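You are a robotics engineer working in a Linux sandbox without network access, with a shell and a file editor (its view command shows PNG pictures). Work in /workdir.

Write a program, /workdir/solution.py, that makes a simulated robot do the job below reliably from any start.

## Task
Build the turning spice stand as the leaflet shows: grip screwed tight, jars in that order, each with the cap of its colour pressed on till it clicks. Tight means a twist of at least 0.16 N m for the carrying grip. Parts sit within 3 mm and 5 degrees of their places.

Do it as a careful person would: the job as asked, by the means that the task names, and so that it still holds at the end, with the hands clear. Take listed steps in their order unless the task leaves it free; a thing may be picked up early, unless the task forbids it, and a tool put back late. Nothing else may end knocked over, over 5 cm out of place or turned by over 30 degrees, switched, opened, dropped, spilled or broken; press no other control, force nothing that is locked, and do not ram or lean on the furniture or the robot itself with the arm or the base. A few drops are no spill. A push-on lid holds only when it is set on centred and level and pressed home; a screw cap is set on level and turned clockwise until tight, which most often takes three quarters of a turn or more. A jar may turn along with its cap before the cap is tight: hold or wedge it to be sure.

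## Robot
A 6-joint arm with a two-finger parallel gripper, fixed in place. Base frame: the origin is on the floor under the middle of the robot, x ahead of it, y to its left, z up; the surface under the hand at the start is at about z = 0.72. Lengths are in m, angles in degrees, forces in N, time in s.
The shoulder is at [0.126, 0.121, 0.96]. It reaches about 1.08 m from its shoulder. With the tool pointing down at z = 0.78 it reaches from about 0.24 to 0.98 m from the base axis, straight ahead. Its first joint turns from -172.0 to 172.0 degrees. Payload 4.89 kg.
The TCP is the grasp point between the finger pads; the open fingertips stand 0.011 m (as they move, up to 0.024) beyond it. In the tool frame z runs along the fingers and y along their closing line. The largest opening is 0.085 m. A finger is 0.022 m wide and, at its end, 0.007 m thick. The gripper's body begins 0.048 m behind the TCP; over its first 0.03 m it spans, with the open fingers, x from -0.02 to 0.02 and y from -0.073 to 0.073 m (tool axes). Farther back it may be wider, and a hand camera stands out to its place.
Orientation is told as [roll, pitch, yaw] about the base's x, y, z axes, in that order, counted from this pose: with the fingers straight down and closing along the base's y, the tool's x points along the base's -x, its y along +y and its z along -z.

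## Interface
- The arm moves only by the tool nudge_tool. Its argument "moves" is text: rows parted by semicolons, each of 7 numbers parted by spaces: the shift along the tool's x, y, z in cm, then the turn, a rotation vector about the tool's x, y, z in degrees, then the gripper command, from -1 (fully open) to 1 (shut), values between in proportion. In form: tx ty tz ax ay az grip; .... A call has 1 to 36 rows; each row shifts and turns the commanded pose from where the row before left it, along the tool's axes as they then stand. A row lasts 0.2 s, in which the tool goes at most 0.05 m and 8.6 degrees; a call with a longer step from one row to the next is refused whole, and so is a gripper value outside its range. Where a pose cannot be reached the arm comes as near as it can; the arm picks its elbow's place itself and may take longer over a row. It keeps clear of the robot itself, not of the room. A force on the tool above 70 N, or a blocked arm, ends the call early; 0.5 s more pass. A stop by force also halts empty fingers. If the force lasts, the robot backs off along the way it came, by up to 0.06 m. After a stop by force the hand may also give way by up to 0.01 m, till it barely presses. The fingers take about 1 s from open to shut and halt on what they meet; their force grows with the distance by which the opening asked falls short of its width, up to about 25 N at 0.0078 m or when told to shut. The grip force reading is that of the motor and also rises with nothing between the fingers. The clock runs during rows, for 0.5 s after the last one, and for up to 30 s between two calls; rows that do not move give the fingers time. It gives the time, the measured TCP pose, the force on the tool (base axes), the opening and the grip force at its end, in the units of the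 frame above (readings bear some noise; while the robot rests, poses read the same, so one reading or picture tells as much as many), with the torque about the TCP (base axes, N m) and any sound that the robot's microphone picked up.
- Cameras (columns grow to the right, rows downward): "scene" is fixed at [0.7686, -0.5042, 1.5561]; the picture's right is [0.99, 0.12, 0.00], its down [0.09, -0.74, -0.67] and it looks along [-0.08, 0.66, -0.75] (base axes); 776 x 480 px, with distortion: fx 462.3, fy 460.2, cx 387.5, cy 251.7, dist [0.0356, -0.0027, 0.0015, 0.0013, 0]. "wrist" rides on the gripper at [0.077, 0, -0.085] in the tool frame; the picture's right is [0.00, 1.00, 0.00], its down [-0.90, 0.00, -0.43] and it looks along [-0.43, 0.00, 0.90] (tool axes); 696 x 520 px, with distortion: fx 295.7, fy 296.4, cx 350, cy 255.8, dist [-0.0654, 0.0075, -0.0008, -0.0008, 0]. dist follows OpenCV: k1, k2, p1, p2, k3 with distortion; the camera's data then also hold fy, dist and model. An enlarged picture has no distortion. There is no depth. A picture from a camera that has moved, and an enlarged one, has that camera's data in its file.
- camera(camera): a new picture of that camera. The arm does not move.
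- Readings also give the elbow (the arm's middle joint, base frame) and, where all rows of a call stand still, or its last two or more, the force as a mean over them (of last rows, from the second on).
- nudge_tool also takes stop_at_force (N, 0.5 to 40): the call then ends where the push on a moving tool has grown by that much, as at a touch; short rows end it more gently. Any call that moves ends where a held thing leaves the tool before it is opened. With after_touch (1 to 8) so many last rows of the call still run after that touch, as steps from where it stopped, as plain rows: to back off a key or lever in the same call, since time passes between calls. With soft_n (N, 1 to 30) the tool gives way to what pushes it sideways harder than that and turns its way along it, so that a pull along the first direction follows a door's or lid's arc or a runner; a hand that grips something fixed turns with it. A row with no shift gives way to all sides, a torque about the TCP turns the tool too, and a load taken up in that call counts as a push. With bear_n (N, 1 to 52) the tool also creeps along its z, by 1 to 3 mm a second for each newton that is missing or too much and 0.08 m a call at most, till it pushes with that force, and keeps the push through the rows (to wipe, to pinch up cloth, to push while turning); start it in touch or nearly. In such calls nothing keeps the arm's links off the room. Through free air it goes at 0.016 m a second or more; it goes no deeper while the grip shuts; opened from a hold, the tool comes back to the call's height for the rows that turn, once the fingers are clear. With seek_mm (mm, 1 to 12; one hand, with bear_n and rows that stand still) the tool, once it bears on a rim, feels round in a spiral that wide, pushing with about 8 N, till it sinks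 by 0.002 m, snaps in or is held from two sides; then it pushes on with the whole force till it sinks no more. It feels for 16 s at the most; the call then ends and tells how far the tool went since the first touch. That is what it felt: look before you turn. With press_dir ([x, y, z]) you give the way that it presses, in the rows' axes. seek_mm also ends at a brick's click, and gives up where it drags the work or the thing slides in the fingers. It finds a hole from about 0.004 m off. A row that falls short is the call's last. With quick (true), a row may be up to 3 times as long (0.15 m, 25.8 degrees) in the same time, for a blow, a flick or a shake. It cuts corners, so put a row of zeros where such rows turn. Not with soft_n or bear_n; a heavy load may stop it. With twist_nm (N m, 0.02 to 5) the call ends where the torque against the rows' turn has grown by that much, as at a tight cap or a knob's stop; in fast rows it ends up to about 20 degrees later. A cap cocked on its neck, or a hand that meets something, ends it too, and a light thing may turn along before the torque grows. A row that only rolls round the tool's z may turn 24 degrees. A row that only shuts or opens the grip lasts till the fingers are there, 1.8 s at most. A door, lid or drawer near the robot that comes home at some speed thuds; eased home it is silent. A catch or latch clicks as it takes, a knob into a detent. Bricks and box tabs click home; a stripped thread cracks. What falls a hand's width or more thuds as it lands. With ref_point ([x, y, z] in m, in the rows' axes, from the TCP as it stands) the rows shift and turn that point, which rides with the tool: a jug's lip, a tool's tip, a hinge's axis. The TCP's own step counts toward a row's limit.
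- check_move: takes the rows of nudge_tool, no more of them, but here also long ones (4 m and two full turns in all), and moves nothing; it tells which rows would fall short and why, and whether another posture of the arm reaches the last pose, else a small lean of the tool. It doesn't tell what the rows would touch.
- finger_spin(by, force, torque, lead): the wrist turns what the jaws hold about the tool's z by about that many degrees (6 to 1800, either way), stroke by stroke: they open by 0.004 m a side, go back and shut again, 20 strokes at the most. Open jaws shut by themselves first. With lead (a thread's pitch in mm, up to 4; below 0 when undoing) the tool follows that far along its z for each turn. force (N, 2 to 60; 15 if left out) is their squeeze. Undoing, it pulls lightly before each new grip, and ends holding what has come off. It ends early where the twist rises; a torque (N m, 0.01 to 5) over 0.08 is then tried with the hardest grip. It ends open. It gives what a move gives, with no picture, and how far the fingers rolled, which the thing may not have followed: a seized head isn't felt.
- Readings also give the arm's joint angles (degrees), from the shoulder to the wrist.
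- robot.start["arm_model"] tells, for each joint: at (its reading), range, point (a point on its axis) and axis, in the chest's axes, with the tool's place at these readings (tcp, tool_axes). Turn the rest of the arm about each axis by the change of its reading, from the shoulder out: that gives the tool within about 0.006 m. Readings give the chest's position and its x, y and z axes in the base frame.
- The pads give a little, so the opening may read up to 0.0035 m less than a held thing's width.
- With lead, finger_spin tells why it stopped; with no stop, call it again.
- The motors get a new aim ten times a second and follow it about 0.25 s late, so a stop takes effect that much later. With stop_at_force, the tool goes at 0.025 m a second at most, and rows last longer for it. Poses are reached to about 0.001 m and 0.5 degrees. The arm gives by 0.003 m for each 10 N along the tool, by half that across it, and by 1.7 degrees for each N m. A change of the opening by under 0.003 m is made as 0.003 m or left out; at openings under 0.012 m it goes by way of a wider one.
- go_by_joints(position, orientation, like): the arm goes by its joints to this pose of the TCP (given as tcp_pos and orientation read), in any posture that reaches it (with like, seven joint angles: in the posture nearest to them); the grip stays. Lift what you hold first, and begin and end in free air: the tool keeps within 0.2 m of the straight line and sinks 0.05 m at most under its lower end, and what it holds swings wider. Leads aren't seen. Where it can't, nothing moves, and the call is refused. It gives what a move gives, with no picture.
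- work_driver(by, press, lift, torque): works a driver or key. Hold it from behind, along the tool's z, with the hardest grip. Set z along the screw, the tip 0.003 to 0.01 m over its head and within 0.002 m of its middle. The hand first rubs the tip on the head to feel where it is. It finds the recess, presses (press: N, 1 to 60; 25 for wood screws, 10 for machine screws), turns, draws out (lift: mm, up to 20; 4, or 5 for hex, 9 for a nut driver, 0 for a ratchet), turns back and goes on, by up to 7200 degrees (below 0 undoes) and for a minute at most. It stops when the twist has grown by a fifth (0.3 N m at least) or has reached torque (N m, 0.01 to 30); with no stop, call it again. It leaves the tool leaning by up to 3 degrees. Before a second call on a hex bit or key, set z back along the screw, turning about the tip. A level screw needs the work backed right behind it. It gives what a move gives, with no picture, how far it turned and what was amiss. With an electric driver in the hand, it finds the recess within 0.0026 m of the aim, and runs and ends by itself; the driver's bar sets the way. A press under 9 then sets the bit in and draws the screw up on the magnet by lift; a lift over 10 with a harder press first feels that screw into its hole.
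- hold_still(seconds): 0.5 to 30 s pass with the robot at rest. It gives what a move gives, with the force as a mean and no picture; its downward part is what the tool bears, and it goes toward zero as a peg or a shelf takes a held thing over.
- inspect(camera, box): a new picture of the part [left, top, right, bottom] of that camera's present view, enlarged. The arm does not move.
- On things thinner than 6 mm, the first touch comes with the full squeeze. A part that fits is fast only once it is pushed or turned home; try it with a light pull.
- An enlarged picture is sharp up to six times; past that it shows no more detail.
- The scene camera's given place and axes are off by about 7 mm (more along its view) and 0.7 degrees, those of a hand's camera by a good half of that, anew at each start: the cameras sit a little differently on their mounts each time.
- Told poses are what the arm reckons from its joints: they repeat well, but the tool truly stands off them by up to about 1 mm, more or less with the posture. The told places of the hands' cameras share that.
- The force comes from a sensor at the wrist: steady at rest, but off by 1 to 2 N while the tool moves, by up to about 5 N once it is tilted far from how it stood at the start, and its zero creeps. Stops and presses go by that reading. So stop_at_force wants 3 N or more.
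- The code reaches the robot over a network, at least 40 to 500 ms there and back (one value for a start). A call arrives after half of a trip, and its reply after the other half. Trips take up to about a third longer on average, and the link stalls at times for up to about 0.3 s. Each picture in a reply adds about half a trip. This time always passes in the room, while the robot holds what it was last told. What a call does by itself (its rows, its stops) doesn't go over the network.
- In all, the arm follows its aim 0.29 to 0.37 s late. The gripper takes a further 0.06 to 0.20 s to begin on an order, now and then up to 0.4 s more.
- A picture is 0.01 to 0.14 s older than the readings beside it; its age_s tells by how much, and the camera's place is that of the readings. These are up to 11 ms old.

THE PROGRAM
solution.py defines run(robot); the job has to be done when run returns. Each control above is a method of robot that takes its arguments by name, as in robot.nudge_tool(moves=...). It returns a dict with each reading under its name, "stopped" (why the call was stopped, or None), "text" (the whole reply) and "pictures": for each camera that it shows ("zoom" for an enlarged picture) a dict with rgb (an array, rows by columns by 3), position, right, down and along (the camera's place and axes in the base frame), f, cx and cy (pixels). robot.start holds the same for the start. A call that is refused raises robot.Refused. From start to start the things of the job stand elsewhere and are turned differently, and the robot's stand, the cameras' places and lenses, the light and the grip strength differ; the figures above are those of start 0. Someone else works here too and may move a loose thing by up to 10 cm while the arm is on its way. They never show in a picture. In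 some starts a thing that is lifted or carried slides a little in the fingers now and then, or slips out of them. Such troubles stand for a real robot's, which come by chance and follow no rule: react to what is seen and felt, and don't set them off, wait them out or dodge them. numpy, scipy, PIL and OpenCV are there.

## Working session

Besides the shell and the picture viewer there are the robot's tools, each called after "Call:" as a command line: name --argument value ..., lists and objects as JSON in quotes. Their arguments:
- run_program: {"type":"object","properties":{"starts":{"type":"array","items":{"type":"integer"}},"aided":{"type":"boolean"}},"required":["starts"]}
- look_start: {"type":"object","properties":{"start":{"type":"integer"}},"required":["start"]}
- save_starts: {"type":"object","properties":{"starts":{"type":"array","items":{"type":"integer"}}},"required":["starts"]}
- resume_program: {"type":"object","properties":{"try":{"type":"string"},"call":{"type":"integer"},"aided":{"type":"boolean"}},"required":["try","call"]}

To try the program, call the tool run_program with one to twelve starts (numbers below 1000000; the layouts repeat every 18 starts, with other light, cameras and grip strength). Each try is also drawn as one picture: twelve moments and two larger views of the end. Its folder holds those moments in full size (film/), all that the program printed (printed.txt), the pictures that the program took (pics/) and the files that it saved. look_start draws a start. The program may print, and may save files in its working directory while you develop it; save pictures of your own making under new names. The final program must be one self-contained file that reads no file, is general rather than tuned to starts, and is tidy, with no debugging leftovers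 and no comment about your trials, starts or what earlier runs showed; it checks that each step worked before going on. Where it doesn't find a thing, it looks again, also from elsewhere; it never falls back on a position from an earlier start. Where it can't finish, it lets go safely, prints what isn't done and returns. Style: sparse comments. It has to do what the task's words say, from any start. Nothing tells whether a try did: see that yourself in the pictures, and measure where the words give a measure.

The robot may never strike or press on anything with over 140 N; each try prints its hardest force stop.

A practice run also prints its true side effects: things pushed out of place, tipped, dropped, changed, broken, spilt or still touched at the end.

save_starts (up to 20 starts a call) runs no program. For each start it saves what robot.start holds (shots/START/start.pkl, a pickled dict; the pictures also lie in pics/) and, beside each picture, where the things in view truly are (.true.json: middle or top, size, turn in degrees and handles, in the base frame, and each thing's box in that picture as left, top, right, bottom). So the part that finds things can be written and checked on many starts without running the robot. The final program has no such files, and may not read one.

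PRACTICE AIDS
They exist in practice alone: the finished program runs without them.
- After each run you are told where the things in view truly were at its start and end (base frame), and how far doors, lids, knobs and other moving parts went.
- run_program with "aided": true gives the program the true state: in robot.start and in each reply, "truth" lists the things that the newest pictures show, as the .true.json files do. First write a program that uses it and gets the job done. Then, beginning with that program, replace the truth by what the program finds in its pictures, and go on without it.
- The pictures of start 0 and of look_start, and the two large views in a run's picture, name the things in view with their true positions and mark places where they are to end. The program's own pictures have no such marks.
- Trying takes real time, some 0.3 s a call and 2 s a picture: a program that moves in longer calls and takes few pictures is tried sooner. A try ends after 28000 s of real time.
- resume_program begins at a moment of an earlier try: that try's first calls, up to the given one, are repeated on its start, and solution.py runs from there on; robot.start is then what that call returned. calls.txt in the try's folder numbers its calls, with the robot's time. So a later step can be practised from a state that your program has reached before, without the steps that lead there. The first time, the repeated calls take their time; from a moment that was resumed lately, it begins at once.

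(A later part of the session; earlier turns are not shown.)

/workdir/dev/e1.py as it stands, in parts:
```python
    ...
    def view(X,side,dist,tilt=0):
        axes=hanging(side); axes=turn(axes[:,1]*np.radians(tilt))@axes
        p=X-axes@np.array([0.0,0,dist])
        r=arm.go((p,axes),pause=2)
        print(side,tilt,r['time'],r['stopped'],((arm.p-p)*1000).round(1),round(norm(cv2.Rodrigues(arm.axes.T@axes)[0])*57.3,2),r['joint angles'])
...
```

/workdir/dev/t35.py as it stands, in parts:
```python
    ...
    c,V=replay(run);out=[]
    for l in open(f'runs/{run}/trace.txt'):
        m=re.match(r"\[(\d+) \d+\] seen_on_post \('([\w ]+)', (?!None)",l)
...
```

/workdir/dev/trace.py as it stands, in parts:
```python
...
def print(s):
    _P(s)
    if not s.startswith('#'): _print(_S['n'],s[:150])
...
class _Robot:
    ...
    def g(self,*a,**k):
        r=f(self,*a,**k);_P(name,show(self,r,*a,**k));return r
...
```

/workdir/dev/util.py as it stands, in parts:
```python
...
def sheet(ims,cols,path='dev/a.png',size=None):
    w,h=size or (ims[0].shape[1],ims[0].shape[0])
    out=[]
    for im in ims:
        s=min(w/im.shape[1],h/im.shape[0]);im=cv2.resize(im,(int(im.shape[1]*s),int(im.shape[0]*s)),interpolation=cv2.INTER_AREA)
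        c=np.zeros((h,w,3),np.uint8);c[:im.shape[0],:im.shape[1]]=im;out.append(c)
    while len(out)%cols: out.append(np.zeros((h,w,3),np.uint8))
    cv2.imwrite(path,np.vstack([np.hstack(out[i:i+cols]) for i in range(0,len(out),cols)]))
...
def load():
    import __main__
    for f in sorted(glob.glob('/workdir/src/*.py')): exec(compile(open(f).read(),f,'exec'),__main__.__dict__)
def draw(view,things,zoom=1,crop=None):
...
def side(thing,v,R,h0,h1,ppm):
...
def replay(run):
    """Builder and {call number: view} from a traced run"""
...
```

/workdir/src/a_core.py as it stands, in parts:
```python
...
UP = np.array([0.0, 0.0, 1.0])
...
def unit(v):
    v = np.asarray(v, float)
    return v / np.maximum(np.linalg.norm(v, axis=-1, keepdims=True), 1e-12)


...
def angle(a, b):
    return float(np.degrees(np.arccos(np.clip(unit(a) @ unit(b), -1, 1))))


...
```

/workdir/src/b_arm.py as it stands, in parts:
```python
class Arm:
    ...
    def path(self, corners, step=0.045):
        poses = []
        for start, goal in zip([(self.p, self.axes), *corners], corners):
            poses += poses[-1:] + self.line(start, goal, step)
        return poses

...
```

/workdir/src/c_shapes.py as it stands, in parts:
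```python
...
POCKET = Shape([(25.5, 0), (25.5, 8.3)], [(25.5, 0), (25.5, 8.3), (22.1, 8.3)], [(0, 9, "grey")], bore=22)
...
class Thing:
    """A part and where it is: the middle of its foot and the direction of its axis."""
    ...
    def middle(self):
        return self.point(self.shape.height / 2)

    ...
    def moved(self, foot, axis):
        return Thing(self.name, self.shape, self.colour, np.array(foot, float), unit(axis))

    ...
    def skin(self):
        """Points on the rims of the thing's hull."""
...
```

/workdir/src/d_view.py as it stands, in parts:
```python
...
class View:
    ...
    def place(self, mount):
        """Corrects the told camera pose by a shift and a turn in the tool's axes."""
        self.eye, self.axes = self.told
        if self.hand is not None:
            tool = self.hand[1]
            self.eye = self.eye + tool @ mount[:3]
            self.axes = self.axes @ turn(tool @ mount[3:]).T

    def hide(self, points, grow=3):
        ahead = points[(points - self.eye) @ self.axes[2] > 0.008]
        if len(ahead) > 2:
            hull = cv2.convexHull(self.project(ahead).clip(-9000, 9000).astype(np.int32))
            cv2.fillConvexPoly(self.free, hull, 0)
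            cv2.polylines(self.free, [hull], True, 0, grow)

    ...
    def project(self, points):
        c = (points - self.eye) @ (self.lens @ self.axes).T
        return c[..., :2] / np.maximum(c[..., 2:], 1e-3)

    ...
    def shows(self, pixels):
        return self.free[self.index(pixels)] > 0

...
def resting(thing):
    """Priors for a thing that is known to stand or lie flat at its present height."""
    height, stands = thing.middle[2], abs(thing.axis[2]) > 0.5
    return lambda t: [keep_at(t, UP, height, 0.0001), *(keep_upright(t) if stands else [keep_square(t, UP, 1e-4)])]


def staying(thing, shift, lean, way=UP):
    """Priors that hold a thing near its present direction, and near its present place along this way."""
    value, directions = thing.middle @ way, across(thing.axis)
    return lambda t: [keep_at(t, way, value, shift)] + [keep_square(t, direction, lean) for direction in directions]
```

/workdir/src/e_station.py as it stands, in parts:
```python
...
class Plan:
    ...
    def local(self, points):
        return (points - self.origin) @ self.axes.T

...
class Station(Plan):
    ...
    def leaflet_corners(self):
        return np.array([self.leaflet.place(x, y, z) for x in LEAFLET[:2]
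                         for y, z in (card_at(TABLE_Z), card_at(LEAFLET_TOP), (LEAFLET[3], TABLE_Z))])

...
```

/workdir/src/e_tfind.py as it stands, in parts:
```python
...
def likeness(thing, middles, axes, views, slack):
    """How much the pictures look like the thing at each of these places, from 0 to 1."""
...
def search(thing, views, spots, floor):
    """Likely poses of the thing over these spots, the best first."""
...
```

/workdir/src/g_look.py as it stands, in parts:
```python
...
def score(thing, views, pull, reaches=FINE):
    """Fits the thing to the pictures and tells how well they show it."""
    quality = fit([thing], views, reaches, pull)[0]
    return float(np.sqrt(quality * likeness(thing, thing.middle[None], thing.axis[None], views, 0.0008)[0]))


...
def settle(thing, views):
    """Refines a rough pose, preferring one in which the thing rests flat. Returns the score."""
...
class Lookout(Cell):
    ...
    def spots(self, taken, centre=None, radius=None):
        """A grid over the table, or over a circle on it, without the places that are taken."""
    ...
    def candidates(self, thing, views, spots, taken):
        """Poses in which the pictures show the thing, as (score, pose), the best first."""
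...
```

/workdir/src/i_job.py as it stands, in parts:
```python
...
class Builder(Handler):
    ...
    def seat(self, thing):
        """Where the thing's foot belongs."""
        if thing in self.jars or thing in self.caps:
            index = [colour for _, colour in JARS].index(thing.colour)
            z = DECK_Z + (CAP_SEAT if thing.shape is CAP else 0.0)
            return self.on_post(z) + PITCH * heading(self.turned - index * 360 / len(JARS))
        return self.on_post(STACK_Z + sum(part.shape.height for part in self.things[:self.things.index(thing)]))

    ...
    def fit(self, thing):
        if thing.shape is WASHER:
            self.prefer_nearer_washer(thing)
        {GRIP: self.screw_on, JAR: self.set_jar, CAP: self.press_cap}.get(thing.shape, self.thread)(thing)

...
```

Call:
run_program --starts '[63,64,65,66,67,68,69,70,71]'

```text
start 63: the program ran to its end; ended at 1122 s after 610 calls; force stops 0; side effects: none; picture: runs/017_start63/film.png
truly, at the start (base frame, m): bearing washer middle [0.729, 0.305, 0.742], turned -45.0 degrees; ball ring middle [0.789, 0.245, 0.743], turned -45.0 degrees; bearing washer middle [0.585, 0.465, 0.742], turned -45.0 degrees; turntable middle [0.362, 0.441, 0.748], turned -41.0 degrees; brass collar middle [0.517, 0.621, 0.733], turned -33.0 degrees; salt jar middle [1.009, -0.111, 0.754], turned -138.0 degrees; pepper jar middle [1.091, -0.066, 0.741], turned 42.0 degrees; chilli jar middle [0.858, 0.088, 0.758], turned -150.0 degrees; curry jar middle [0.883, 0.151, 0.758], turned -45.0 degrees; thyme jar middle [0.833, 0.185, 0.758], turned -45.0 degrees; ginger jar middle [0.882, -0.036, 0.758], turned -50.0 degrees; toothpick jar middle [0.985, 0.104, 0.758], turned 70.0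 degrees; carrying grip middle [0.544, 0.575, 0.741], turned 33.0 degrees; white jar cap middle [0.752, -0.035, 0.736], turned 141.0 degrees; black jar cap middle [0.444, 0.219, 0.736], turned 78.0 degrees; red jar cap middle [0.699, -0.122, 0.728], turned -22.0 degrees
truly, at the end (base frame, m): turntable middle [0.645, 0.163, 0.78], turned -91.0 degrees; brass collar middle [0.645, 0.163, 0.808], turned 109.0 degrees; salt jar middle [0.6, 0.222, 0.798], turned -136.0 degrees; pepper jar middle [0.572, 0.165, 0.798], turned 123.0 degrees; chilli jar middle [0.598, 0.106, 0.798], turned 166.0 degrees; curry jar middle [0.659, 0.091, 0.798], turned -90.0 degrees; thyme jar middle [0.71, 0.129, 0.798], turned -100.0 degrees; ginger jar middle [0.712, 0.193, 0.798], turned 172.0 degrees; toothpick jar middle [0.663, 0.235, 0.798], turned -147.0 degrees; carrying grip middle [0.644, 0.163, 0.856], turned 35.0 degrees; white jar cap middle [0.6, 0.221, 0.828], turned -44.0 degrees; black jar cap middle [0.572, 0.165, 0.828], turned -152.0 degrees; red jar cap middle [0.598, 0.106, 0.828], turned -44.0 degrees; yellow jar cap middle [0.659, 0.091, 0.828], turned 23.0 degrees; green jar cap middle [0.71, 0.129, 0.828], turned 122.0 degrees; orange jar cap middle [0.712, 0.193, 0.828], turned -159.0 degrees
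610 The spice stand is built.

start 64: the program ran to its end; ended at 1252 s after 669 calls; force stops 0; side effects: none; picture: runs/017_start64/film.png
truly, at the start (base frame, m): bearing washer middle [0.764, 0.482, 0.742], turned -45.0 degrees; ball ring middle [0.824, 0.422, 0.743], turned -45.0 degrees; bearing washer middle [0.621, 0.642, 0.742], turned -45.0 degrees; turntable middle [0.389, 0.502, 0.748], turned 12.0 degrees; brass collar middle [0.479, 0.811, 0.736], turned 131.0 degrees; salt jar middle [0.902, 0.243, 0.758], turned 129.0 degrees; pepper jar middle [0.989, 0.337, 0.758], turned -33.0 degrees; chilli jar middle [1.03, 0.182, 0.758], turned -109.0 degrees; curry jar middle [0.896, 0.323, 0.758], turned 137.0 degrees; thyme jar middle [0.839, 0.301, 0.758], turned -45.0 degrees; ginger jar middle [1.111, 0.08, 0.741], turned -133.0 degrees; toothpick jar middle [1.056, 0.265, 0.758], turned -33.0 degrees; carrying grip middle [0.481, 0.739, 0.743], turned -152.0 degrees; white jar cap middle [0.732, 0.066, 0.728], turned -56.0 degrees; black jar cap middle [0.703, 0.152, 0.733], turned 40.0 degrees; red jar cap middle [0.873, 0.121, 0.736], turned 67.0 degrees
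truly, at the end (base frame, m): turntable middle [0.68, 0.34, 0.78], turned -26.0 degrees; brass collar middle [0.68, 0.34, 0.808], turned -69.0 degrees; salt jar middle [0.622, 0.386, 0.798], turned -12.0 degrees; pepper jar middle [0.609, 0.325, 0.798], turned 69.0 degrees; chilli jar middle [0.647, 0.275, 0.798], turned -102.0 degrees; curry jar middle [0.71, 0.273, 0.798], turned 96.0 degrees; thyme jar middle [0.751, 0.322, 0.798], turned -93.0 degrees; ginger jar middle [0.738, 0.385, 0.798], turned -33.0 degrees; toothpick jar middle [0.681, 0.414, 0.798], turned 58.0 degrees; carrying grip middle [0.68, 0.34, 0.856], turned -163.0 degrees; white jar cap middle [0.622, 0.386, 0.828], turned -76.0 degrees; black jar cap middle [0.609, 0.325, 0.828], turned 154.0 degrees; red jar cap middle [0.647, 0.275, 0.828], turned 35.0 degrees; yellow jar cap middle [0.71, 0.273, 0.828], turned -73.0 degrees; green jar cap middle [0.751, 0.322, 0.828], turned 109.0 degrees; orange jar cap middle [0.738, 0.385, 0.828], turned 113.0 degrees
358 Trying again: the arm did not get through (stopped in row 6: the held thing left the tool; the commanded pose is now the measured one).
669 The spice stand is built.

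start 65: the program ran to its end; ended at 1145 s after 617 calls; force stops 0; side effects: none; picture: runs/017_start65/film.png
truly, at the start (base frame, m): bearing washer middle [0.729, 0.305, 0.742], turned -45.0 degrees; ball ring middle [0.789, 0.245, 0.743], turned -45.0 degrees; bearing washer middle [0.585, 0.465, 0.742], turned -45.0 degrees; turntable middle [0.391, 0.322, 0.748], turned 132.0 degrees; brass collar middle [0.431, 0.521, 0.736], turned 61.0 degrees; salt jar middle [0.95, -0.02, 0.758], turned -62.0 degrees; pepper jar middle [1.057, 0.011, 0.758], turned -68.0 degrees; chilli jar middle [0.835, 0.002, 0.758], turned 137.0 degrees; curry jar middle [0.871, 0.184, 0.758], turned -174.0 degrees; thyme jar middle [0.648, 0.349, 0.758], turned 113.0 degrees; ginger jar middle [0.993, -0.093, 0.758], turned 62.0 degrees; toothpick jar middle [0.924, 0.107, 0.758], turned -84.0 degrees; carrying grip middle [0.412, 0.579, 0.743], turned 154.0 degrees; white jar cap middle [0.756, -0.037, 0.736], turned -145.0 degrees; black jar cap middle [0.533, 0.249, 0.736], turned -11.0 degrees; red jar cap middle [0.68, -0.113, 0.728], turned 135.0 degrees
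truly, at the end (base frame, m): turntable middle [0.645, 0.163, 0.78], turned 98.0 degrees; brass collar middle [0.645, 0.163, 0.808], turned 5.0 degrees; salt jar middle [0.619, 0.232, 0.798], turned 137.0 degrees; pepper jar middle [0.575, 0.186, 0.798], turned -138.0 degrees; chilli jar middle [0.583, 0.122, 0.798], turned 99.0 degrees; curry jar middle [0.638, 0.089, 0.798], turned 138.0 degrees; thyme jar middle [0.698, 0.113, 0.798], turned 56.0 degrees; ginger jar middle [0.717, 0.174, 0.798], turned -41.0 degrees; toothpick jar middle [0.682, 0.226, 0.798], turned -102.0 degrees; carrying grip middle [0.644, 0.163, 0.856], turned -148.0 degrees; white jar cap middle [0.619, 0.232, 0.828], turned 19.0 degrees; black jar cap middle [0.575, 0.186, 0.828], turned -163.0 degrees; red jar cap middle [0.583, 0.122, 0.828], turned 117.0 degrees; yellow jar cap middle [0.638, 0.089, 0.828], turned 172.0 degrees; green jar cap middle [0.698, 0.113, 0.828], turned -151.0 degrees; orange jar cap middle [0.717, 0.174, 0.828], turned 82.0 degrees
92 Trying again: the arm did not get through (stopped in row 5: the held thing left the tool; the commanded pose is now the measured one).
261 Trying again: the arm did not get through (stopped in row 4: the held thing left the tool; the commanded pose is now the measured one).
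617 The spice stand is built.

start 66: the program ran to its end; ended at 1425 s after 707 calls; force stops 0; side effects: none; picture: runs/017_start66/film.png
truly, at the start (base frame, m): bearing washer middle [0.552, 0.411, 0.742], turned -45.0 degrees; ball ring middle [0.612, 0.351, 0.743], turned -45.0 degrees; bearing washer middle [0.409, 0.571, 0.742], turned -45.0 degrees; turntable middle [0.215, 0.485, 0.748], turned 151.0 degrees; brass collar middle [0.272, 0.642, 0.736], turned -118.0 degrees; salt jar middle [0.755, 0.102, 0.758], turned -75.0 degrees; pepper jar middle [0.907, 0.13, 0.758], turned 31.0 degrees; chilli jar middle [0.683, 0.129, 0.758], turned -108.0 degrees; curry jar middle [0.71, 0.29, 0.758], turned -20.0 degrees; thyme jar middle [0.626, 0.231, 0.758], turned -45.0 degrees; ginger jar middle [0.77, 0.2, 0.758], turned -135.0 degrees; toothpick jar middle [0.848, -0.016, 0.741], turned -130.0 degrees; carrying grip middle [0.309, 0.863, 0.735], turned 93.0 degrees; white jar cap middle [0.554, -0.054, 0.728], turned -73.0 degrees; black jar cap middle [0.381, 0.097, 0.728], turned 82.0 degrees; red jar cap middle [0.628, 0.017, 0.736], turned -45.0 degrees
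truly, at the end (base frame, m): turntable middle [0.467, 0.27, 0.78], turned 112.0 degrees; brass collar middle [0.467, 0.27, 0.808], turned -161.0 degrees; salt jar middle [0.532, 0.233, 0.798], turned -5.0 degrees; pepper jar middle [0.535, 0.298, 0.798], turned 58.0 degrees; chilli jar middle [0.487, 0.341, 0.798], turned -83.0 degrees; curry jar middle [0.424, 0.33, 0.798], turned 103.0 degrees; thyme jar middle [0.393, 0.274, 0.798], turned -104.0 degrees; ginger jar middle [0.417, 0.216, 0.798], turned 23.0 degrees; toothpick jar middle [0.478, 0.197, 0.798], turned -157.0 degrees; carrying grip middle [0.467, 0.269, 0.856], turned 92.0 degrees; white jar cap middle [0.532, 0.233, 0.828], turned -63.0 degrees; black jar cap middle [0.535, 0.298, 0.828], turned 42.0 degrees; red jar cap middle [0.487, 0.341, 0.828], turned -110.0 degrees; yellow jar cap middle [0.424, 0.33, 0.828], turned -86.0 degrees; green jar cap middle [0.393, 0.274, 0.828], turned -70.0 degrees; orange jar cap middle [0.417, 0.216, 0.828], turned 74.0 degrees
56 Trying again: the arm did not get through (stopped in row 5: the held thing left the tool; the commanded pose is now the measured one).
282 Trying again: the arm did not get through (stopped in row 17: the held thing left the tool; the commanded pose is now the measured one).
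353 Trying again: the arm did not get through (stopped in row 10: the held thing left the tool; the commanded pose is now the measured one).
707 The spice stand is built.

start 67: the program ran to its end; ended at 1257 s after 643 calls; force stops 0; side effects: none; picture: runs/017_start67/film.png
truly, at the start (base frame, m): bearing washer middle [0.729, 0.446, 0.742], turned -45.0 degrees; ball ring middle [0.789, 0.386, 0.743], turned -45.0 degrees; bearing washer middle [0.585, 0.607, 0.742], turned -45.0 degrees; turntable middle [0.321, 0.553, 0.748], turned 139.0 degrees; brass collar middle [0.568, 0.709, 0.733], turned 165.0 degrees; salt jar middle [1.087, 0.245, 0.747], turned 141.0 degrees; pepper jar middle [0.942, 0.296, 0.758], turned 47.0 degrees; chilli jar middle [0.879, 0.146, 0.758], turned -154.0 degrees; curry jar middle [0.631, 0.511, 0.758], turned -127.0 degrees; thyme jar middle [0.799, 0.239, 0.758], turned 40.0 degrees; ginger jar middle [0.959, 0.209, 0.758], turned -167.0 degrees; toothpick jar middle [1.047, 0.115, 0.758], turned 42.0 degrees; carrying grip middle [0.386, 0.714, 0.743], turned -8.0 degrees; white jar cap middle [0.811, -0.076, 0.728], turned -87.0 degrees; black jar cap middle [0.581, 0.12, 0.728], turned -131.0 degrees; red jar cap middle [0.933, 0.024, 0.736], turned -53.0 degrees
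truly, at the end (base frame, m): turntable middle [0.645, 0.305, 0.78], turned 156.0 degrees; brass collar middle [0.644, 0.304, 0.808], turned -23.0 degrees; salt jar middle [1.087, 0.245, 0.747], turned 141.0 degrees; pepper jar middle [0.942, 0.296, 0.758], turned 47.0 degrees; chilli jar middle [0.879, 0.146, 0.758], turned -154.0 degrees; curry jar middle [0.567, 0.548, 0.758], turned -122.0 degrees; thyme jar middle [0.799, 0.239, 0.758], turned 39.0 degrees; ginger jar middle [0.959, 0.209, 0.758], turned -167.0 degrees; toothpick jar middle [1.047, 0.115, 0.758], turned 42.0 degrees; carrying grip middle [0.454, 0.452, 0.767], turned -170.0 degrees; white jar cap middle [0.811, -0.076, 0.728], turned -87.0 degrees; black jar cap middle [0.581, 0.12, 0.728], turned -131.0 degrees; red jar cap middle [0.933, 0.024, 0.736], turned -53.0 degrees; yellow jar cap middle [0.772, 0.181, 0.736], turned -45.0 degrees; green jar cap middle [0.697, 0.005, 0.728], turned -10.0 degrees; orange jar cap middle [0.863, 0.005, 0.736], turned 32.0 degrees
95 Trying again: no way to grip the upper washer.
272 Trying again: the carrying grip is not to be seen in the fingers.
323 Trying again: the carrying grip is not to be seen in the fingers.
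386 Trying again: the carrying grip is not to be seen in the fingers.
437 Trying again: the carrying grip is not to be seen in the fingers.
488 Trying again: the carrying grip is not to be seen in the fingers.
548 Trying again: the carrying grip is not to be seen in the fingers.
598 Trying again: the carrying grip is not to be seen in the fingers.
640 Stopped: the carrying grip could not be fitted.
643 Not done: carrying grip, toothpick jar, ginger jar, thyme jar, curry jar, chilli jar, pepper jar, salt jar, blue cap, orange cap, green cap, yellow ca

start 68: the program ran to its end; ended at 1379 s after 669 calls; force stops 0; side effects: none; picture: runs/017_start68/film.png
truly, at the start (base frame, m): bearing washer middle [0.658, 0.375, 0.742], turned -45.0 degrees; ball ring middle [0.718, 0.315, 0.743], turned -45.0 degrees; bearing washer middle [0.515, 0.536, 0.742], turned -45.0 degrees; turntable middle [0.336, 0.446, 0.748], turned -68.0 degrees; brass collar middle [0.373, 0.711, 0.736], turned -2.0 degrees; salt jar middle [0.875, 0.193, 0.758], turned -30.0 degrees; pepper jar middle [0.6, -0.005, 0.75], turned -148.0 degrees; chilli jar middle [0.796, 0.171, 0.758], turned 164.0 degrees; curry jar middle [0.81, 0.271, 0.758], turned 42.0 degrees; thyme jar middle [0.699, 0.15, 0.758], turned -122.0 degrees; ginger jar middle [0.973, 0.057, 0.758], turned 155.0 degrees; toothpick jar middle [0.91, 0.013, 0.758], turned -141.0 degrees; carrying grip middle [0.445, 0.578, 0.743], turned 46.0 degrees; white jar cap middle [0.755, 0.057, 0.736], turned -45.0 degrees; black jar cap middle [0.449, 0.068, 0.728], turned -60.0 degrees; red jar cap middle [0.746, -0.074, 0.736], turned -180.0 degrees
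truly, at the end (base frame, m): turntable middle [0.573, 0.234, 0.78], turned -83.0 degrees; brass collar middle [0.573, 0.234, 0.808], turned -133.0 degrees; salt jar middle [0.581, 0.307, 0.798], turned 56.0 degrees; pepper jar middle [0.522, 0.285, 0.798], turned 176.0 degrees; chilli jar middle [0.501, 0.225, 0.798], turned 115.0 degrees; curry jar middle [0.535, 0.172, 0.798], turned 164.0 degrees; thyme jar middle [0.598, 0.166, 0.798], turned -160.0 degrees; ginger jar middle [0.643, 0.21, 0.798], turned 69.0 degrees; toothpick jar middle [0.636, 0.272, 0.798], turned -97.0 degrees; carrying grip middle [0.574, 0.234, 0.856], turned -113.0 degrees; white jar cap middle [0.581, 0.307, 0.828], turned -80.0 degrees; black jar cap middle [0.522, 0.285, 0.828], turned -18.0 degrees; red jar cap middle [0.501, 0.225, 0.828], turned -38.0 degrees; yellow jar cap middle [0.535, 0.172, 0.828], turned -162.0 degrees; green jar cap middle [0.598, 0.166, 0.828], turned 101.0 degrees; orange jar cap middle [0.643, 0.21, 0.828], turned -139.0 degrees
109 Trying again: the fingers missed the yellow cap.
230 Trying again: the grip is not tight.
574 Trying again: the arm did not get through (stopped in row 7: the held thing left the tool; the commanded pose is now the measured one).
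669 The spice stand is built.

start 69: the program ran to its end; ended at 1425 s after 725 calls; force stops 0; side effects: none; picture: runs/017_start69/film.png
truly, at the start (base frame, m): bearing washer middle [0.658, 0.376, 0.742], turned -45.0 degrees; ball ring middle [0.718, 0.316, 0.743], turned -45.0 degrees; bearing washer middle [0.515, 0.536, 0.742], turned -45.0 degrees; turntable middle [0.314, 0.428, 0.748], turned -79.0 degrees; brass collar middle [0.449, 0.701, 0.728], turned -35.0 degrees; salt jar middle [0.81, 0.117, 0.758], turned 144.0 degrees; pepper jar middle [0.899, 0.174, 0.758], turned 45.0 degrees; chilli jar middle [0.997, 0.075, 0.758], turned 9.0 degrees; curry jar middle [0.536, 0.368, 0.758], turned -108.0 degrees; thyme jar middle [0.597, 0.475, 0.758], turned -60.0 degrees; ginger jar middle [0.915, 0.053, 0.758], turned -70.0 degrees; toothpick jar middle [0.969, -0.043, 0.741], turned -130.0 degrees; carrying grip middle [0.486, 0.61, 0.743], turned -83.0 degrees; white jar cap middle [0.755, 0.057, 0.736], turned -45.0 degrees; black jar cap middle [0.486, 0.315, 0.736], turned 152.0 degrees; red jar cap middle [0.803, -0.121, 0.736], turned -133.0 degrees
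truly, at the end (base frame, m): turntable middle [0.573, 0.234, 0.78], turned -69.0 degrees; brass collar middle [0.573, 0.234, 0.808], turned -35.0 degrees; salt jar middle [0.647, 0.229, 0.798], turned -152.0 degrees; pepper jar middle [0.624, 0.288, 0.798], turned 128.0 degrees; chilli jar middle [0.563, 0.307, 0.798], turned 100.0 degrees; curry jar middle [0.511, 0.272, 0.798], turned -119.0 degrees; thyme jar middle [0.505, 0.209, 0.798], turned 92.0 degrees; ginger jar middle [0.55, 0.164, 0.798], turned 170.0 degrees; toothpick jar middle [0.614, 0.173, 0.798], turned -111.0 degrees; carrying grip middle [0.573, 0.234, 0.856], turned 50.0 degrees; white jar cap middle [0.647, 0.229, 0.828], turned -81.0 degrees; black jar cap middle [0.624, 0.288, 0.828], turned 79.0 degrees; red jar cap middle [0.563, 0.307, 0.828], turned -3.0 degrees; yellow jar cap middle [0.511, 0.272, 0.828], turned 171.0 degrees; green jar cap middle [0.505, 0.209, 0.828], turned 170.0 degrees; orange jar cap middle [0.55, 0.164, 0.828], turned -147.0 degrees
387 Trying again: the arm did not get through (stopped in row 4: the held thing left the tool; the commanded pose is now the measured one).
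448 Trying again: the turntable has turned.
725 The spice stand is built.

start 70: the program ran to its end; ended at 1312 s after 654 calls; force stops 0; side effects: none; picture: runs/017_start70/film.png
truly, at the start (base frame, m): bearing washer middle [0.729, 0.376, 0.742], turned -45.0 degrees; ball ring middle [0.789, 0.316, 0.743], turned -45.0 degrees; bearing washer middle [0.585, 0.536, 0.742], turned -45.0 degrees; turntable middle [0.33, 0.46, 0.748], turned 144.0 degrees; brass collar middle [0.452, 0.676, 0.736], turned -37.0 degrees; salt jar middle [0.931, 0.089, 0.758], turned 46.0 degrees; pepper jar middle [0.98, 0.281, 0.741], turned 143.0 degrees; chilli jar middle [0.884, 0.132, 0.758], turned -20.0 degrees; curry jar middle [0.85, 0.27, 0.758], turned -103.0 degrees; thyme jar middle [0.643, 0.473, 0.758], turned -37.0 degrees; ginger jar middle [1.075, -0.025, 0.741], turned 49.0 degrees; toothpick jar middle [1.027, 0.113, 0.758], turned -157.0 degrees; carrying grip middle [0.605, 0.605, 0.738], turned 42.0 degrees; white jar cap middle [0.814, -0.009, 0.736], turned -134.0 degrees; black jar cap middle [0.677, 0.064, 0.736], turned -91.0 degrees; red jar cap middle [0.696, -0.026, 0.728], turned -4.0 degrees
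truly, at the end (base frame, m): turntable middle [0.644, 0.234, 0.78], turned 95.0 degrees; brass collar middle [0.644, 0.234, 0.808], turned -161.0 degrees; salt jar middle [0.621, 0.304, 0.798], turned 89.0 degrees; pepper jar middle [0.575, 0.259, 0.798], turned -133.0 degrees; chilli jar middle [0.582, 0.195, 0.798], turned -16.0 degrees; curry jar middle [0.634, 0.161, 0.798], turned -146.0 degrees; thyme jar middle [0.695, 0.181, 0.798], turned -102.0 degrees; ginger jar middle [0.717, 0.24, 0.798], turned 2.0 degrees; toothpick jar middle [0.685, 0.294, 0.798], turned -106.0 degrees; carrying grip middle [0.644, 0.234, 0.856], turned -116.0 degrees; white jar cap middle [0.621, 0.304, 0.828], turned -168.0 degrees; black jar cap middle [0.575, 0.259, 0.828], turned 39.0 degrees; red jar cap middle [0.582, 0.195, 0.828], turned 125.0 degrees; yellow jar cap middle [0.634, 0.161, 0.828], turned 17.0 degrees; green jar cap middle [0.695, 0.181, 0.828], turned 100.0 degrees; orange jar cap middle [0.717, 0.24, 0.828], turned 96.0 degrees
270 Trying again: the arm did not get through (stopped in row 5: the held thing left the tool; the commanded pose is now the measured one).
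654 The spice stand is built.

start 71: the program ran to its end; ended at 872 s after 506 calls; force stops 0; side effects: none; picture: runs/017_start71/film.png
truly, at the start (base frame, m): bearing washer middle [0.623, 0.411, 0.742], turned -45.0 degrees; ball ring middle [0.683, 0.351, 0.743], turned -45.0 degrees; bearing washer middle [0.479, 0.571, 0.742], turned -45.0 degrees; turntable middle [0.24, 0.535, 0.748], turned 48.0 degrees; brass collar middle [0.534, 0.692, 0.728], turned -162.0 degrees; salt jar middle [0.679, 0.14, 0.758], turned 170.0 degrees; pepper jar middle [0.875, 0.166, 0.758], turned 8.0 degrees; chilli jar middle [0.916, 0.106, 0.758], turned -117.0 degrees; curry jar middle [0.721, 0.294, 0.758], turned 156.0 degrees; thyme jar middle [0.697, 0.231, 0.758], turned -45.0 degrees; ginger jar middle [0.81, 0.021, 0.758], turned -150.0 degrees; toothpick jar middle [0.896, -0.049, 0.741], turned -135.0 degrees; carrying grip middle [0.324, 0.7, 0.743], turned -116.0 degrees; white jar cap middle [0.72, 0.092, 0.736], turned -45.0 degrees; black jar cap middle [0.331, 0.316, 0.734], turned -156.0 degrees; red jar cap middle [0.734, 0.002, 0.736], turned 35.0 degrees
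truly, at the end (base frame, m): turntable middle [0.538, 0.27, 0.78], turned 0.0 degrees; brass collar middle [0.538, 0.27, 0.808], turned 128.0 degrees; salt jar middle [0.595, 0.224, 0.798], turned 122.0 degrees; pepper jar middle [0.608, 0.287, 0.798], turned -141.0 degrees; chilli jar middle [0.569, 0.337, 0.798], turned -72.0 degrees; curry jar middle [0.505, 0.336, 0.798], turned 99.0 degrees; thyme jar middle [0.467, 0.286, 0.798], turned -128.0 degrees; ginger jar middle [0.48, 0.224, 0.798], turned 102.0 degrees; toothpick jar middle [0.538, 0.196, 0.798], turned -165.0 degrees; carrying grip middle [0.538, 0.27, 0.856], turned -132.0 degrees; white jar cap middle [0.595, 0.224, 0.828], turned -60.0 degrees; black jar cap middle [0.608, 0.287, 0.828], turned 148.0 degrees; red jar cap middle [0.569, 0.337, 0.828], turned -4.0 degrees; yellow jar cap middle [0.505, 0.336, 0.828], turned 142.0 degrees; green jar cap middle [0.467, 0.286, 0.828], turned -107.0 degrees; orange jar cap middle [0.48, 0.224, 0.828], turned 89.0 degrees
506 The spice stand is built.
```

```bash
cd /workdir; sort -n dev/mem.txt | tail -1; echo == 67; awk -F'[][ ]' '$2>=84 && $2<=100' runs/017_start67/trace.txt | cut -c1-200; awk -F'[][ ]' '$2>=235 && $2<=330' runs/017_start67/trace.txt | cut -c1-170; echo == 68;  awk -F'[][ ]' '$2>=96 && $2<=112 || $2>=212 && $2<=260' runs/017_start68/trace.txt | cut -c1-200; echo == 69; awk -F'[][ ]' '$2>=432 && $2<=470' runs/017_start69/trace.txt | cut -c1-170
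```

```text
2792
== 67
[86 157] seen_on_post ('ball ring', -0.2, 'score [0.58]', '')
[86 157] fit DONE ball ring
[95 169] look_for ('upper washer', 0.03, True, [-542.1, 426.7], 63, '')
[95 169] Trying again: no way to grip the upper washer.
[99 178] seen_on_post ('upper washer', None, 'score [0.0]', '')
[237 441] measure_held ('score [0.41, 0.42]', [-55.0, -0.0, 16.3], [1.0, 0.0, -0.003], '')
[239 446]     nudge_tool {'stop_at_force': 4} [-0.7, -1.2, 0.4] z 0.7587 stopped in row 10: the force on the tool changed by as much 
[241 448] set_aside 70
[250 457] look_for ('carrying grip', 0.03, True, [-420.0, 89.3], 90, '')
[250 457] plan_grasp carrying grip cost 53 rest 25 tool 29 span 0.0295 open 0.045
[256 470] pick ('carrying grip', True, 'score [0.6]', '', 0.03)
[259 476] measure_held ('score [0.47, 0.45]', [-46.8, 0.0, 45.2], [0.883, -0.0, -0.468], '')
[261 480]     nudge_tool {'stop_at_force': 4} [-2.1, 0.9, -0.6] z 0.7869 stopped in row 12: the force on the tool changed by as much 
[263 483] set_aside 25
[263 483] plan_grasp carrying grip cost 0 rest 0 tool 0 span 0.0295 open 0.045
[269 493] pick ('carrying grip', True, 'score [0.57]', '', 0.0296)
[272 498] Trying again: the carrying grip is not to be seen in the fingers.
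[276 503] measure_held ('score [0.31, 0.31]', [-0.6, -0.0, 63.3], [0.005, 0.0, -1.0], '')
[278 507]     nudge_tool {'stop_at_force': 4} [-0.8, -0.9, 0.1] z 0.7908 stopped in row 10: the force on the tool changed by as much 
[280 510] set_aside 25
[283 513] seen_on_post ('carrying grip', None, 'score [0.0]', '')
[314 556] survey (np.float64(-45.2), [3.8, 1.0], ['carrying grip [-239.1, -29.4] t0', 'toothpick jar [417.4, 151.7] t0', 'ginger jar [289.7, 156.9] t0', 'thyme jar [153.9
[314 556] plan_grasp carrying grip cost 0 rest 0 tool 0 span 0.0295 open 0.045
[320 595] pick ('carrying grip', True, 'score [0.6]', '', 0.0296)
[323 598] Trying again: the carrying grip is not to be seen in the fingers.
[328 606]     nudge_tool {'stop_at_force': 4} [0.1, 0.1, -0.4] z 0.7914 stopped in row 10: the force on the tool changed by as much 
[330 609] set_aside 25
== 68
[96 164] lower (771.8, [-0.4, -0.6, -62.2])
[102 169] seen_on_post ('upper washer', 0.7, 'score [0.63]', '')
[102 169] fit DONE upper washer
[102 169] plan_grasp yellow cap cost 1 rest 0 tool 0 span 0.042 open 0.058
[109 180] Trying again: the fingers missed the yellow cap.
[217 369] pick ('carrying grip', True, 'score [0.6]', '', 0.0297)
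[220 373] measure_held ('score [0.51, 0.53]', [0.2, 0.0, 64.0], [0.002, -0.0, -1.0], '')
[223 378]     nudge_tool {'stop_at_force': 5} [0.1, 0.1, 0.7] z 0.8856 stopped in row 7: the force on the tool changed by as much a
[223 378] lower (822.3, [0.3, 0.2, -11.7])
[224 443]     finger_spin {'by': 1800, 'force': 20, 'torque': 0.25, 'lead': 1.25} [-0.4, 0.0, 0.5] z 0.8825 fingers rolled: 1090.0 | strokes: 7
[225 479]     finger_spin {'by': 1800, 'force': 20, 'torque': 0.25, 'lead': 1.25} [-0.3, -0.3, 0.3] z 0.8823 fingers rolled: 308.0 | strokes: 4 | stopped: the twist at the wrist rose to the torque ask
[230 484] seen_on_post ('carrying grip', None, 'score [0.37]', '')
[230 484] Trying again: the grip is not tight.
[233 486] seen_on_post ('carrying grip', 3.3, 'score [0.22]', '')
[233 486] plan_grasp carrying grip cost 0 rest 0 tool 0 span 0.0295 open 0.045
[239 495] pick ('carrying grip', True, 'score [0.6]', '', 0.0297)
[240 557]     finger_spin {'by': -1800, 'force': 20, 'torque': 0.25, 'lead': -1.25} [-0.2, 0.0, 0.0] z 0.886 fingers rolled: -731.0 | strokes: 6
[241 620]     finger_spin {'by': -1800, 'force': 20, 'torque': 0.25, 'lead': -1.25} [-0.2, 0.1, 0.8] z 0.8899 fingers rolled: -720.0 | strokes: 5
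[242 638]     finger_spin {'by': -1800, 'force': 20, 'torque': 0.25, 'lead': -1.25} [-0.3, -0.1, -0.4] z 0.895 fingers rolled: -180.0 | strokes: 2 | stopped: it has come off its thread and is still he
[247 644] measure_held ('score [0.47, 0.48]', [0.1, 0.0, 68.6], [-0.003, 0.0, -1.0], '')
[250 648]     nudge_tool {'stop_at_force': 5} [-0.4, 0.0, 0.9] z 0.8898 stopped in row 8: the force on the tool changed by as much a
[250 648] lower (821.9, [0.6, -0.0, -12.1])
[251 653]     nudge_tool {'bear_n': 8, 'seek_mm': 4} [0.4, -0.5, -0.3] z 0.8898 stopped in row 3: it sank and bears again, or is held from two sides; the commanded pose is now the measured one
[251 653] feel_in 821.9
[252 720]     finger_spin {'by': 1800, 'force': 20, 'torque': 0.25, 'lead': 1.25} [-0.5, 0.2, 0.6] z 0.8874 fingers rolled: 1200.0 | strokes: 7
[253 756]     finger_spin {'by': 1800, 'force': 20, 'torque': 0.25, 'lead': 1.25} [-0.4, -0.2, 0.3] z 0.887 fingers rolled: 231.0 | strokes: 4 | stopped: the twist at the wrist rose to the torque aske
[258 760] seen_on_post ('carrying grip', 1.0, 'score [0.44]', '')
== 69
[437 894] look_for ('pepper jar', 0.03, True, [273.1, 188.7], 0, '')
[437 894] plan_grasp pepper jar cost 0 rest 0 tool 0 span 0.042 open 0.058
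[443 906] pick ('pepper jar', True, 'score [0.76]', '', 0.042)
[447 918] measure_held ('score [0.74, 0.62]', [-0.6, 0.0, 66.6], [0.001, -0.0, -1.0], '')
[448 918] Trying again: the turntable has turned.
[452 924] measure_held ('score [0.74, 0.75]', [-0.5, 0.0, 66.6], [0.001, -0.0, -1.0], '')
[454 929]     nudge_tool {'stop_at_force': 4} [0.4, -0.1, 0.9] z 0.7958 stopped in row 10: the force on the tool changed by as much 
[456 932] set_aside 25
[460 944] shown_in_place ('pepper jar', False, 'score [0.11, 0.11]', [-0.1, -0.1, 52.0], np.float64(-53.7))
[463 951] shown_in_place ('pepper jar', False, 'score [0.0, 0.06]', [-0.3, 0.1, 52.0], np.float64(-53.7))
[466 954] shown_in_place ('toothpick jar', True, 'score [0.77, 0.28]', [-0.3, -0.1, 52.0], np.float64(-53.2))
[466 954] shown_in_place ('ginger jar', True, 'score [0.64, 0.29]', [-0.1, -0.3, 52.0], np.float64(-53.2))
[466 954] shown_in_place ('thyme jar', True, 'score [0.69, 0.27]', [-0.5, 0.3, 52.0], np.float64(-53.2))
[466 954] shown_in_place ('curry jar', True, 'score [0.77, 0.34]', [0.1, 0.4, 52.0], np.float64(-53.2))
[466 954] shown_in_place ('chilli jar', True, 'score [0.75, 0.32]', [0.3, 0.8, 52.0], np.float64(-53.2))
```

```bash
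cd /workdir && grep -m2 survey runs/017_start67/trace.txt | cut -c1-260; grep -A1 "the fingers missed" runs/017_start68/trace.txt | head -0; grep survey runs/017_start68/trace.txt | head -2 | grep -o "yellow cap [^']*"; cat > dev/t38.py <<'EOF'
import sys,re,time;sys.path.insert(0,'dev')
from util import *
load()
ims=[]
def held(c,v):
    n,f,a=v.held;p,ax,_=v.hand;t=[t for t in c.things if t.name==n][0];return t.moved(p+ax@f,ax@a)
def show(t,v,pull,**k):
    s=score(t,[v],pull);print(round(s,2),fit([t],[v],[.0006],pull).round(2),likeness(t,t.middle[None],t.axis[None],[v],.0008).round(2));ims.append(draw(v,[t],**k))
c,V=replay('017_start67')
for n in (272,276):
    t=held(c,V[n]);show(t,V[n],staying(t,.0001,.001))
t=c.stack[2].moved(c.station.place(-.542,.4267,.74),UP);ims.append(draw(V[95],[t]))
c,V=replay('017_start68')
for n in (230,258):
    t=c.grip.moved(c.seat(c.grip),UP);show(t,V[n],resting(t),crop=.06)
c,V=replay('017_start69');c.turned=-53.2
t=Thing('p',POCKET,foot=c.seat(c.jars[5]));v=V[448];v.hide(held(c,v).skin());show(t,v,staying(t,.0002,.005))
sheet(ims,3,size=(460,400))
EOF
python3 dev/t38.py
```

```text
[48 65] survey (np.float64(-45.2), [3.8, 1.0], ['lower washer [-256.6, 172.1] t0', 'ball ring [44.1, 161.0] t0', 'upper washer [-566.4, 424.2] t36', 'turntable [-404.4, -50.7] t0', 'brass collar [-342.5, 231.4] t28', 'carrying grip [-471.8, 107.0] t91', 'tooth
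[131 229] survey (np.float64(-45.2), [3.8, 1.0], ['upper washer [-41.4, 162.0] t0', 'turntable [-403.5, -51.4] t1', 'brass collar [-342.9, 232.4] t28', 'carrying grip [-473.7, 111.1] t91', 'toothpick jar [417.6, 152.1] t0', 'ginger jar [288.7, 157.0] t0', 'thy
yellow cap [121.0, -41.6] t0
yellow cap [168.2, -68.9] t0
0.48 [0.67] [0.34]
0.52 [0.6] [0.45]
0.39 [0.4] [0.38]
0.46 [0.55] [0.4]
0.0 [0.87] [0.]
```

View /workdir/dev/a.png

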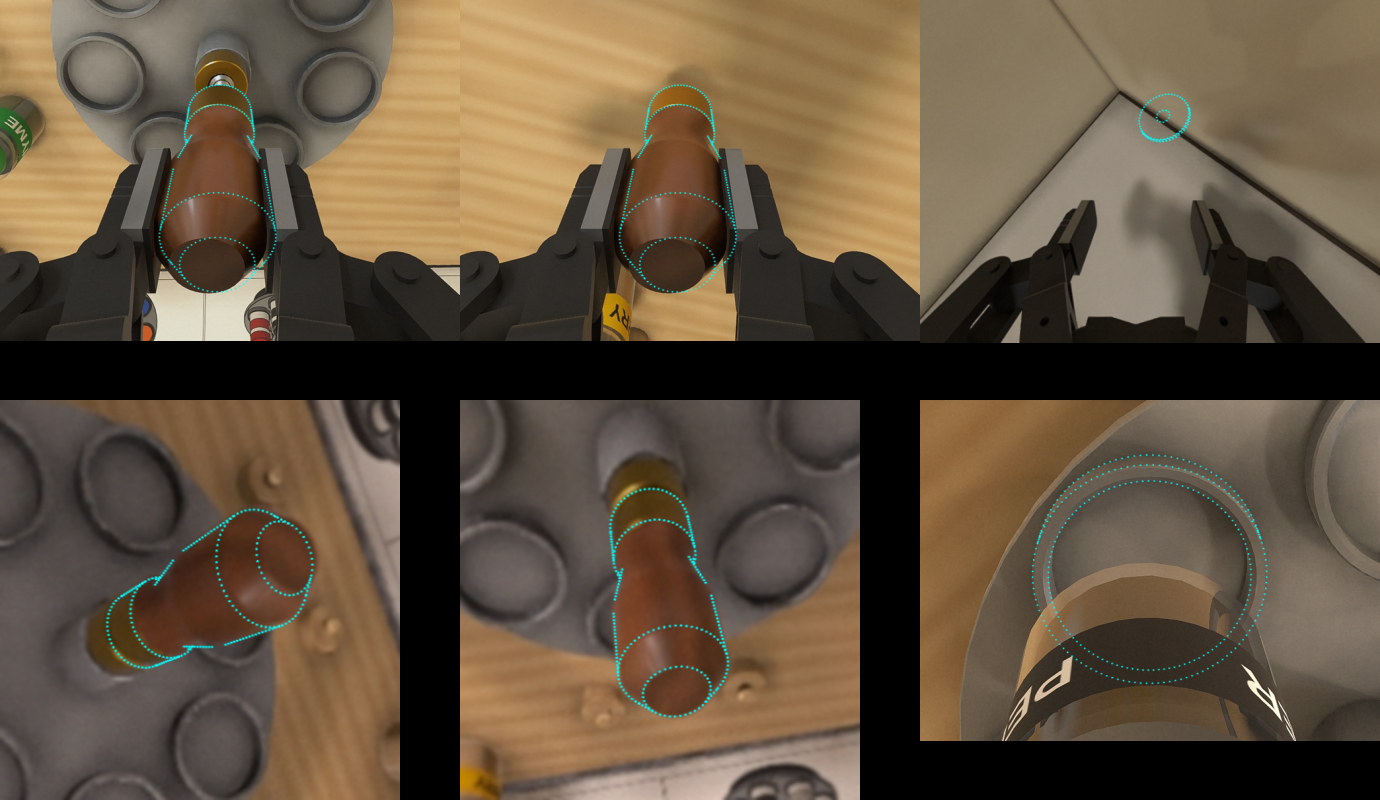

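```bash
cd /workdir && cat > dev/t39.py <<'EOF'
import sys,re,time;sys.path.insert(0,'dev')
from util import *
load()
c,V=replay('017_start67')
ns=[l['n'] for l in V.log if l['n']<=48 and l['kind']=='camera'][-10:]
views=[V[k] for k in ns]
for v in views: v.hide(c.station.leaflet_corners(),1)
t=c.stack[0];ims=[]
for m,p in c.candidates(t,views,c.spots([]),[]):
    vs=[view for view in views if view.shows(view.project(p.skin())).mean() > 0.3]
    print(round(m,2),(c.station.local(p.middle)*1000).round(),round(p.middle[2],3),round(p.tilt),len(vs),fit([p.moved(p.foot,p.axis)],vs,[.0006]).round(2),likeness(p,p.middle[None],p.axis[None],vs,.0008).round(2))
p=t.moved(c.station.place(-.0414,.162,.74),UP);vs=[view for view in views if view.shows(view.project(p.skin())).mean() > 0.3];print('true',settle(p,vs),p.foot[2],p.tilt)
ims=[draw(v,[p],crop=.05) for v in vs]
sheet(ims,6,size=(220,220),path='dev/b.png')
ims=[]
for run in ('017_start63','017_start64','017_start65','017_start67','017_start68','017_start69','017_start71'):
    c,V=replay(run);L=open(f'runs/{run}/trace.txt').read()
    m=re.search(r"\[(\d+) \d+\] look_for \('carrying grip', 0.03, True, \[(.*?), (.*?)\], (\d+)",L);n=int(m.group(1))
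    ns=[l['n'] for l in V.log if l['n']<=n][-3:];z=[l['n'] for l in V.log if l['n']>n][0];vs=[V[k] for k in ns]
    mid=c.station.place(float(m.group(2))/1000,float(m.group(3))/1000,.74)
    f=c.candidates(c.grip,vs,c.spots([],mid,.03),[]);g=f[0][1];v=V[z]
    s=score(g,vs+[v],staying(g,.002,.05));print(run,round(f[0][0],2),round(s,2),round(g.tilt),round(angle(v.eye-g.middle,g.axis)))
    ims.append(side(g,max(vs,key=lambda v:-abs(unit(v.eye-g.middle)@g.axis)),22,-6,86,7))
sheet(ims,7,size=(200,420));a=cv2.imread('dev/a.png');sheet(ims[:4],4)
EOF
python3 dev/t39.py
```

```text
0.56 [-257.  172.] 0.742 0 5 [0.47] [0.67]
0.53 [-431. -123.] 0.73 15 3 [0.56] [0.58]
0.5 [-42. 161.] 0.742 0 6 [0.44] [0.56]
0.49 [-542.  423.] 0.737 36 1 [0.49] [0.57]
0.48 [-521.  421.] 0.74 36 1 [0.51] [0.57]
0.46 [ 390. -149.] 0.728 32 2 [0.44] [0.56]
0.4 [-475.  419.] 0.741 37 3 [0.32] [0.59]
true 0.4897022872794515 0.7399949126064617 3.1945284701301985e-06
017_start63 0.57 0.58 77 13
017_start64 0.5 0.6 87 112
017_start65 0.55 0.6 86 76
017_start67 0.53 0.62 88 58
017_start68 0.5 0.57 88 18
017_start69 0.58 0.64 87 26
017_start71 0.54 0.6 88 81
```

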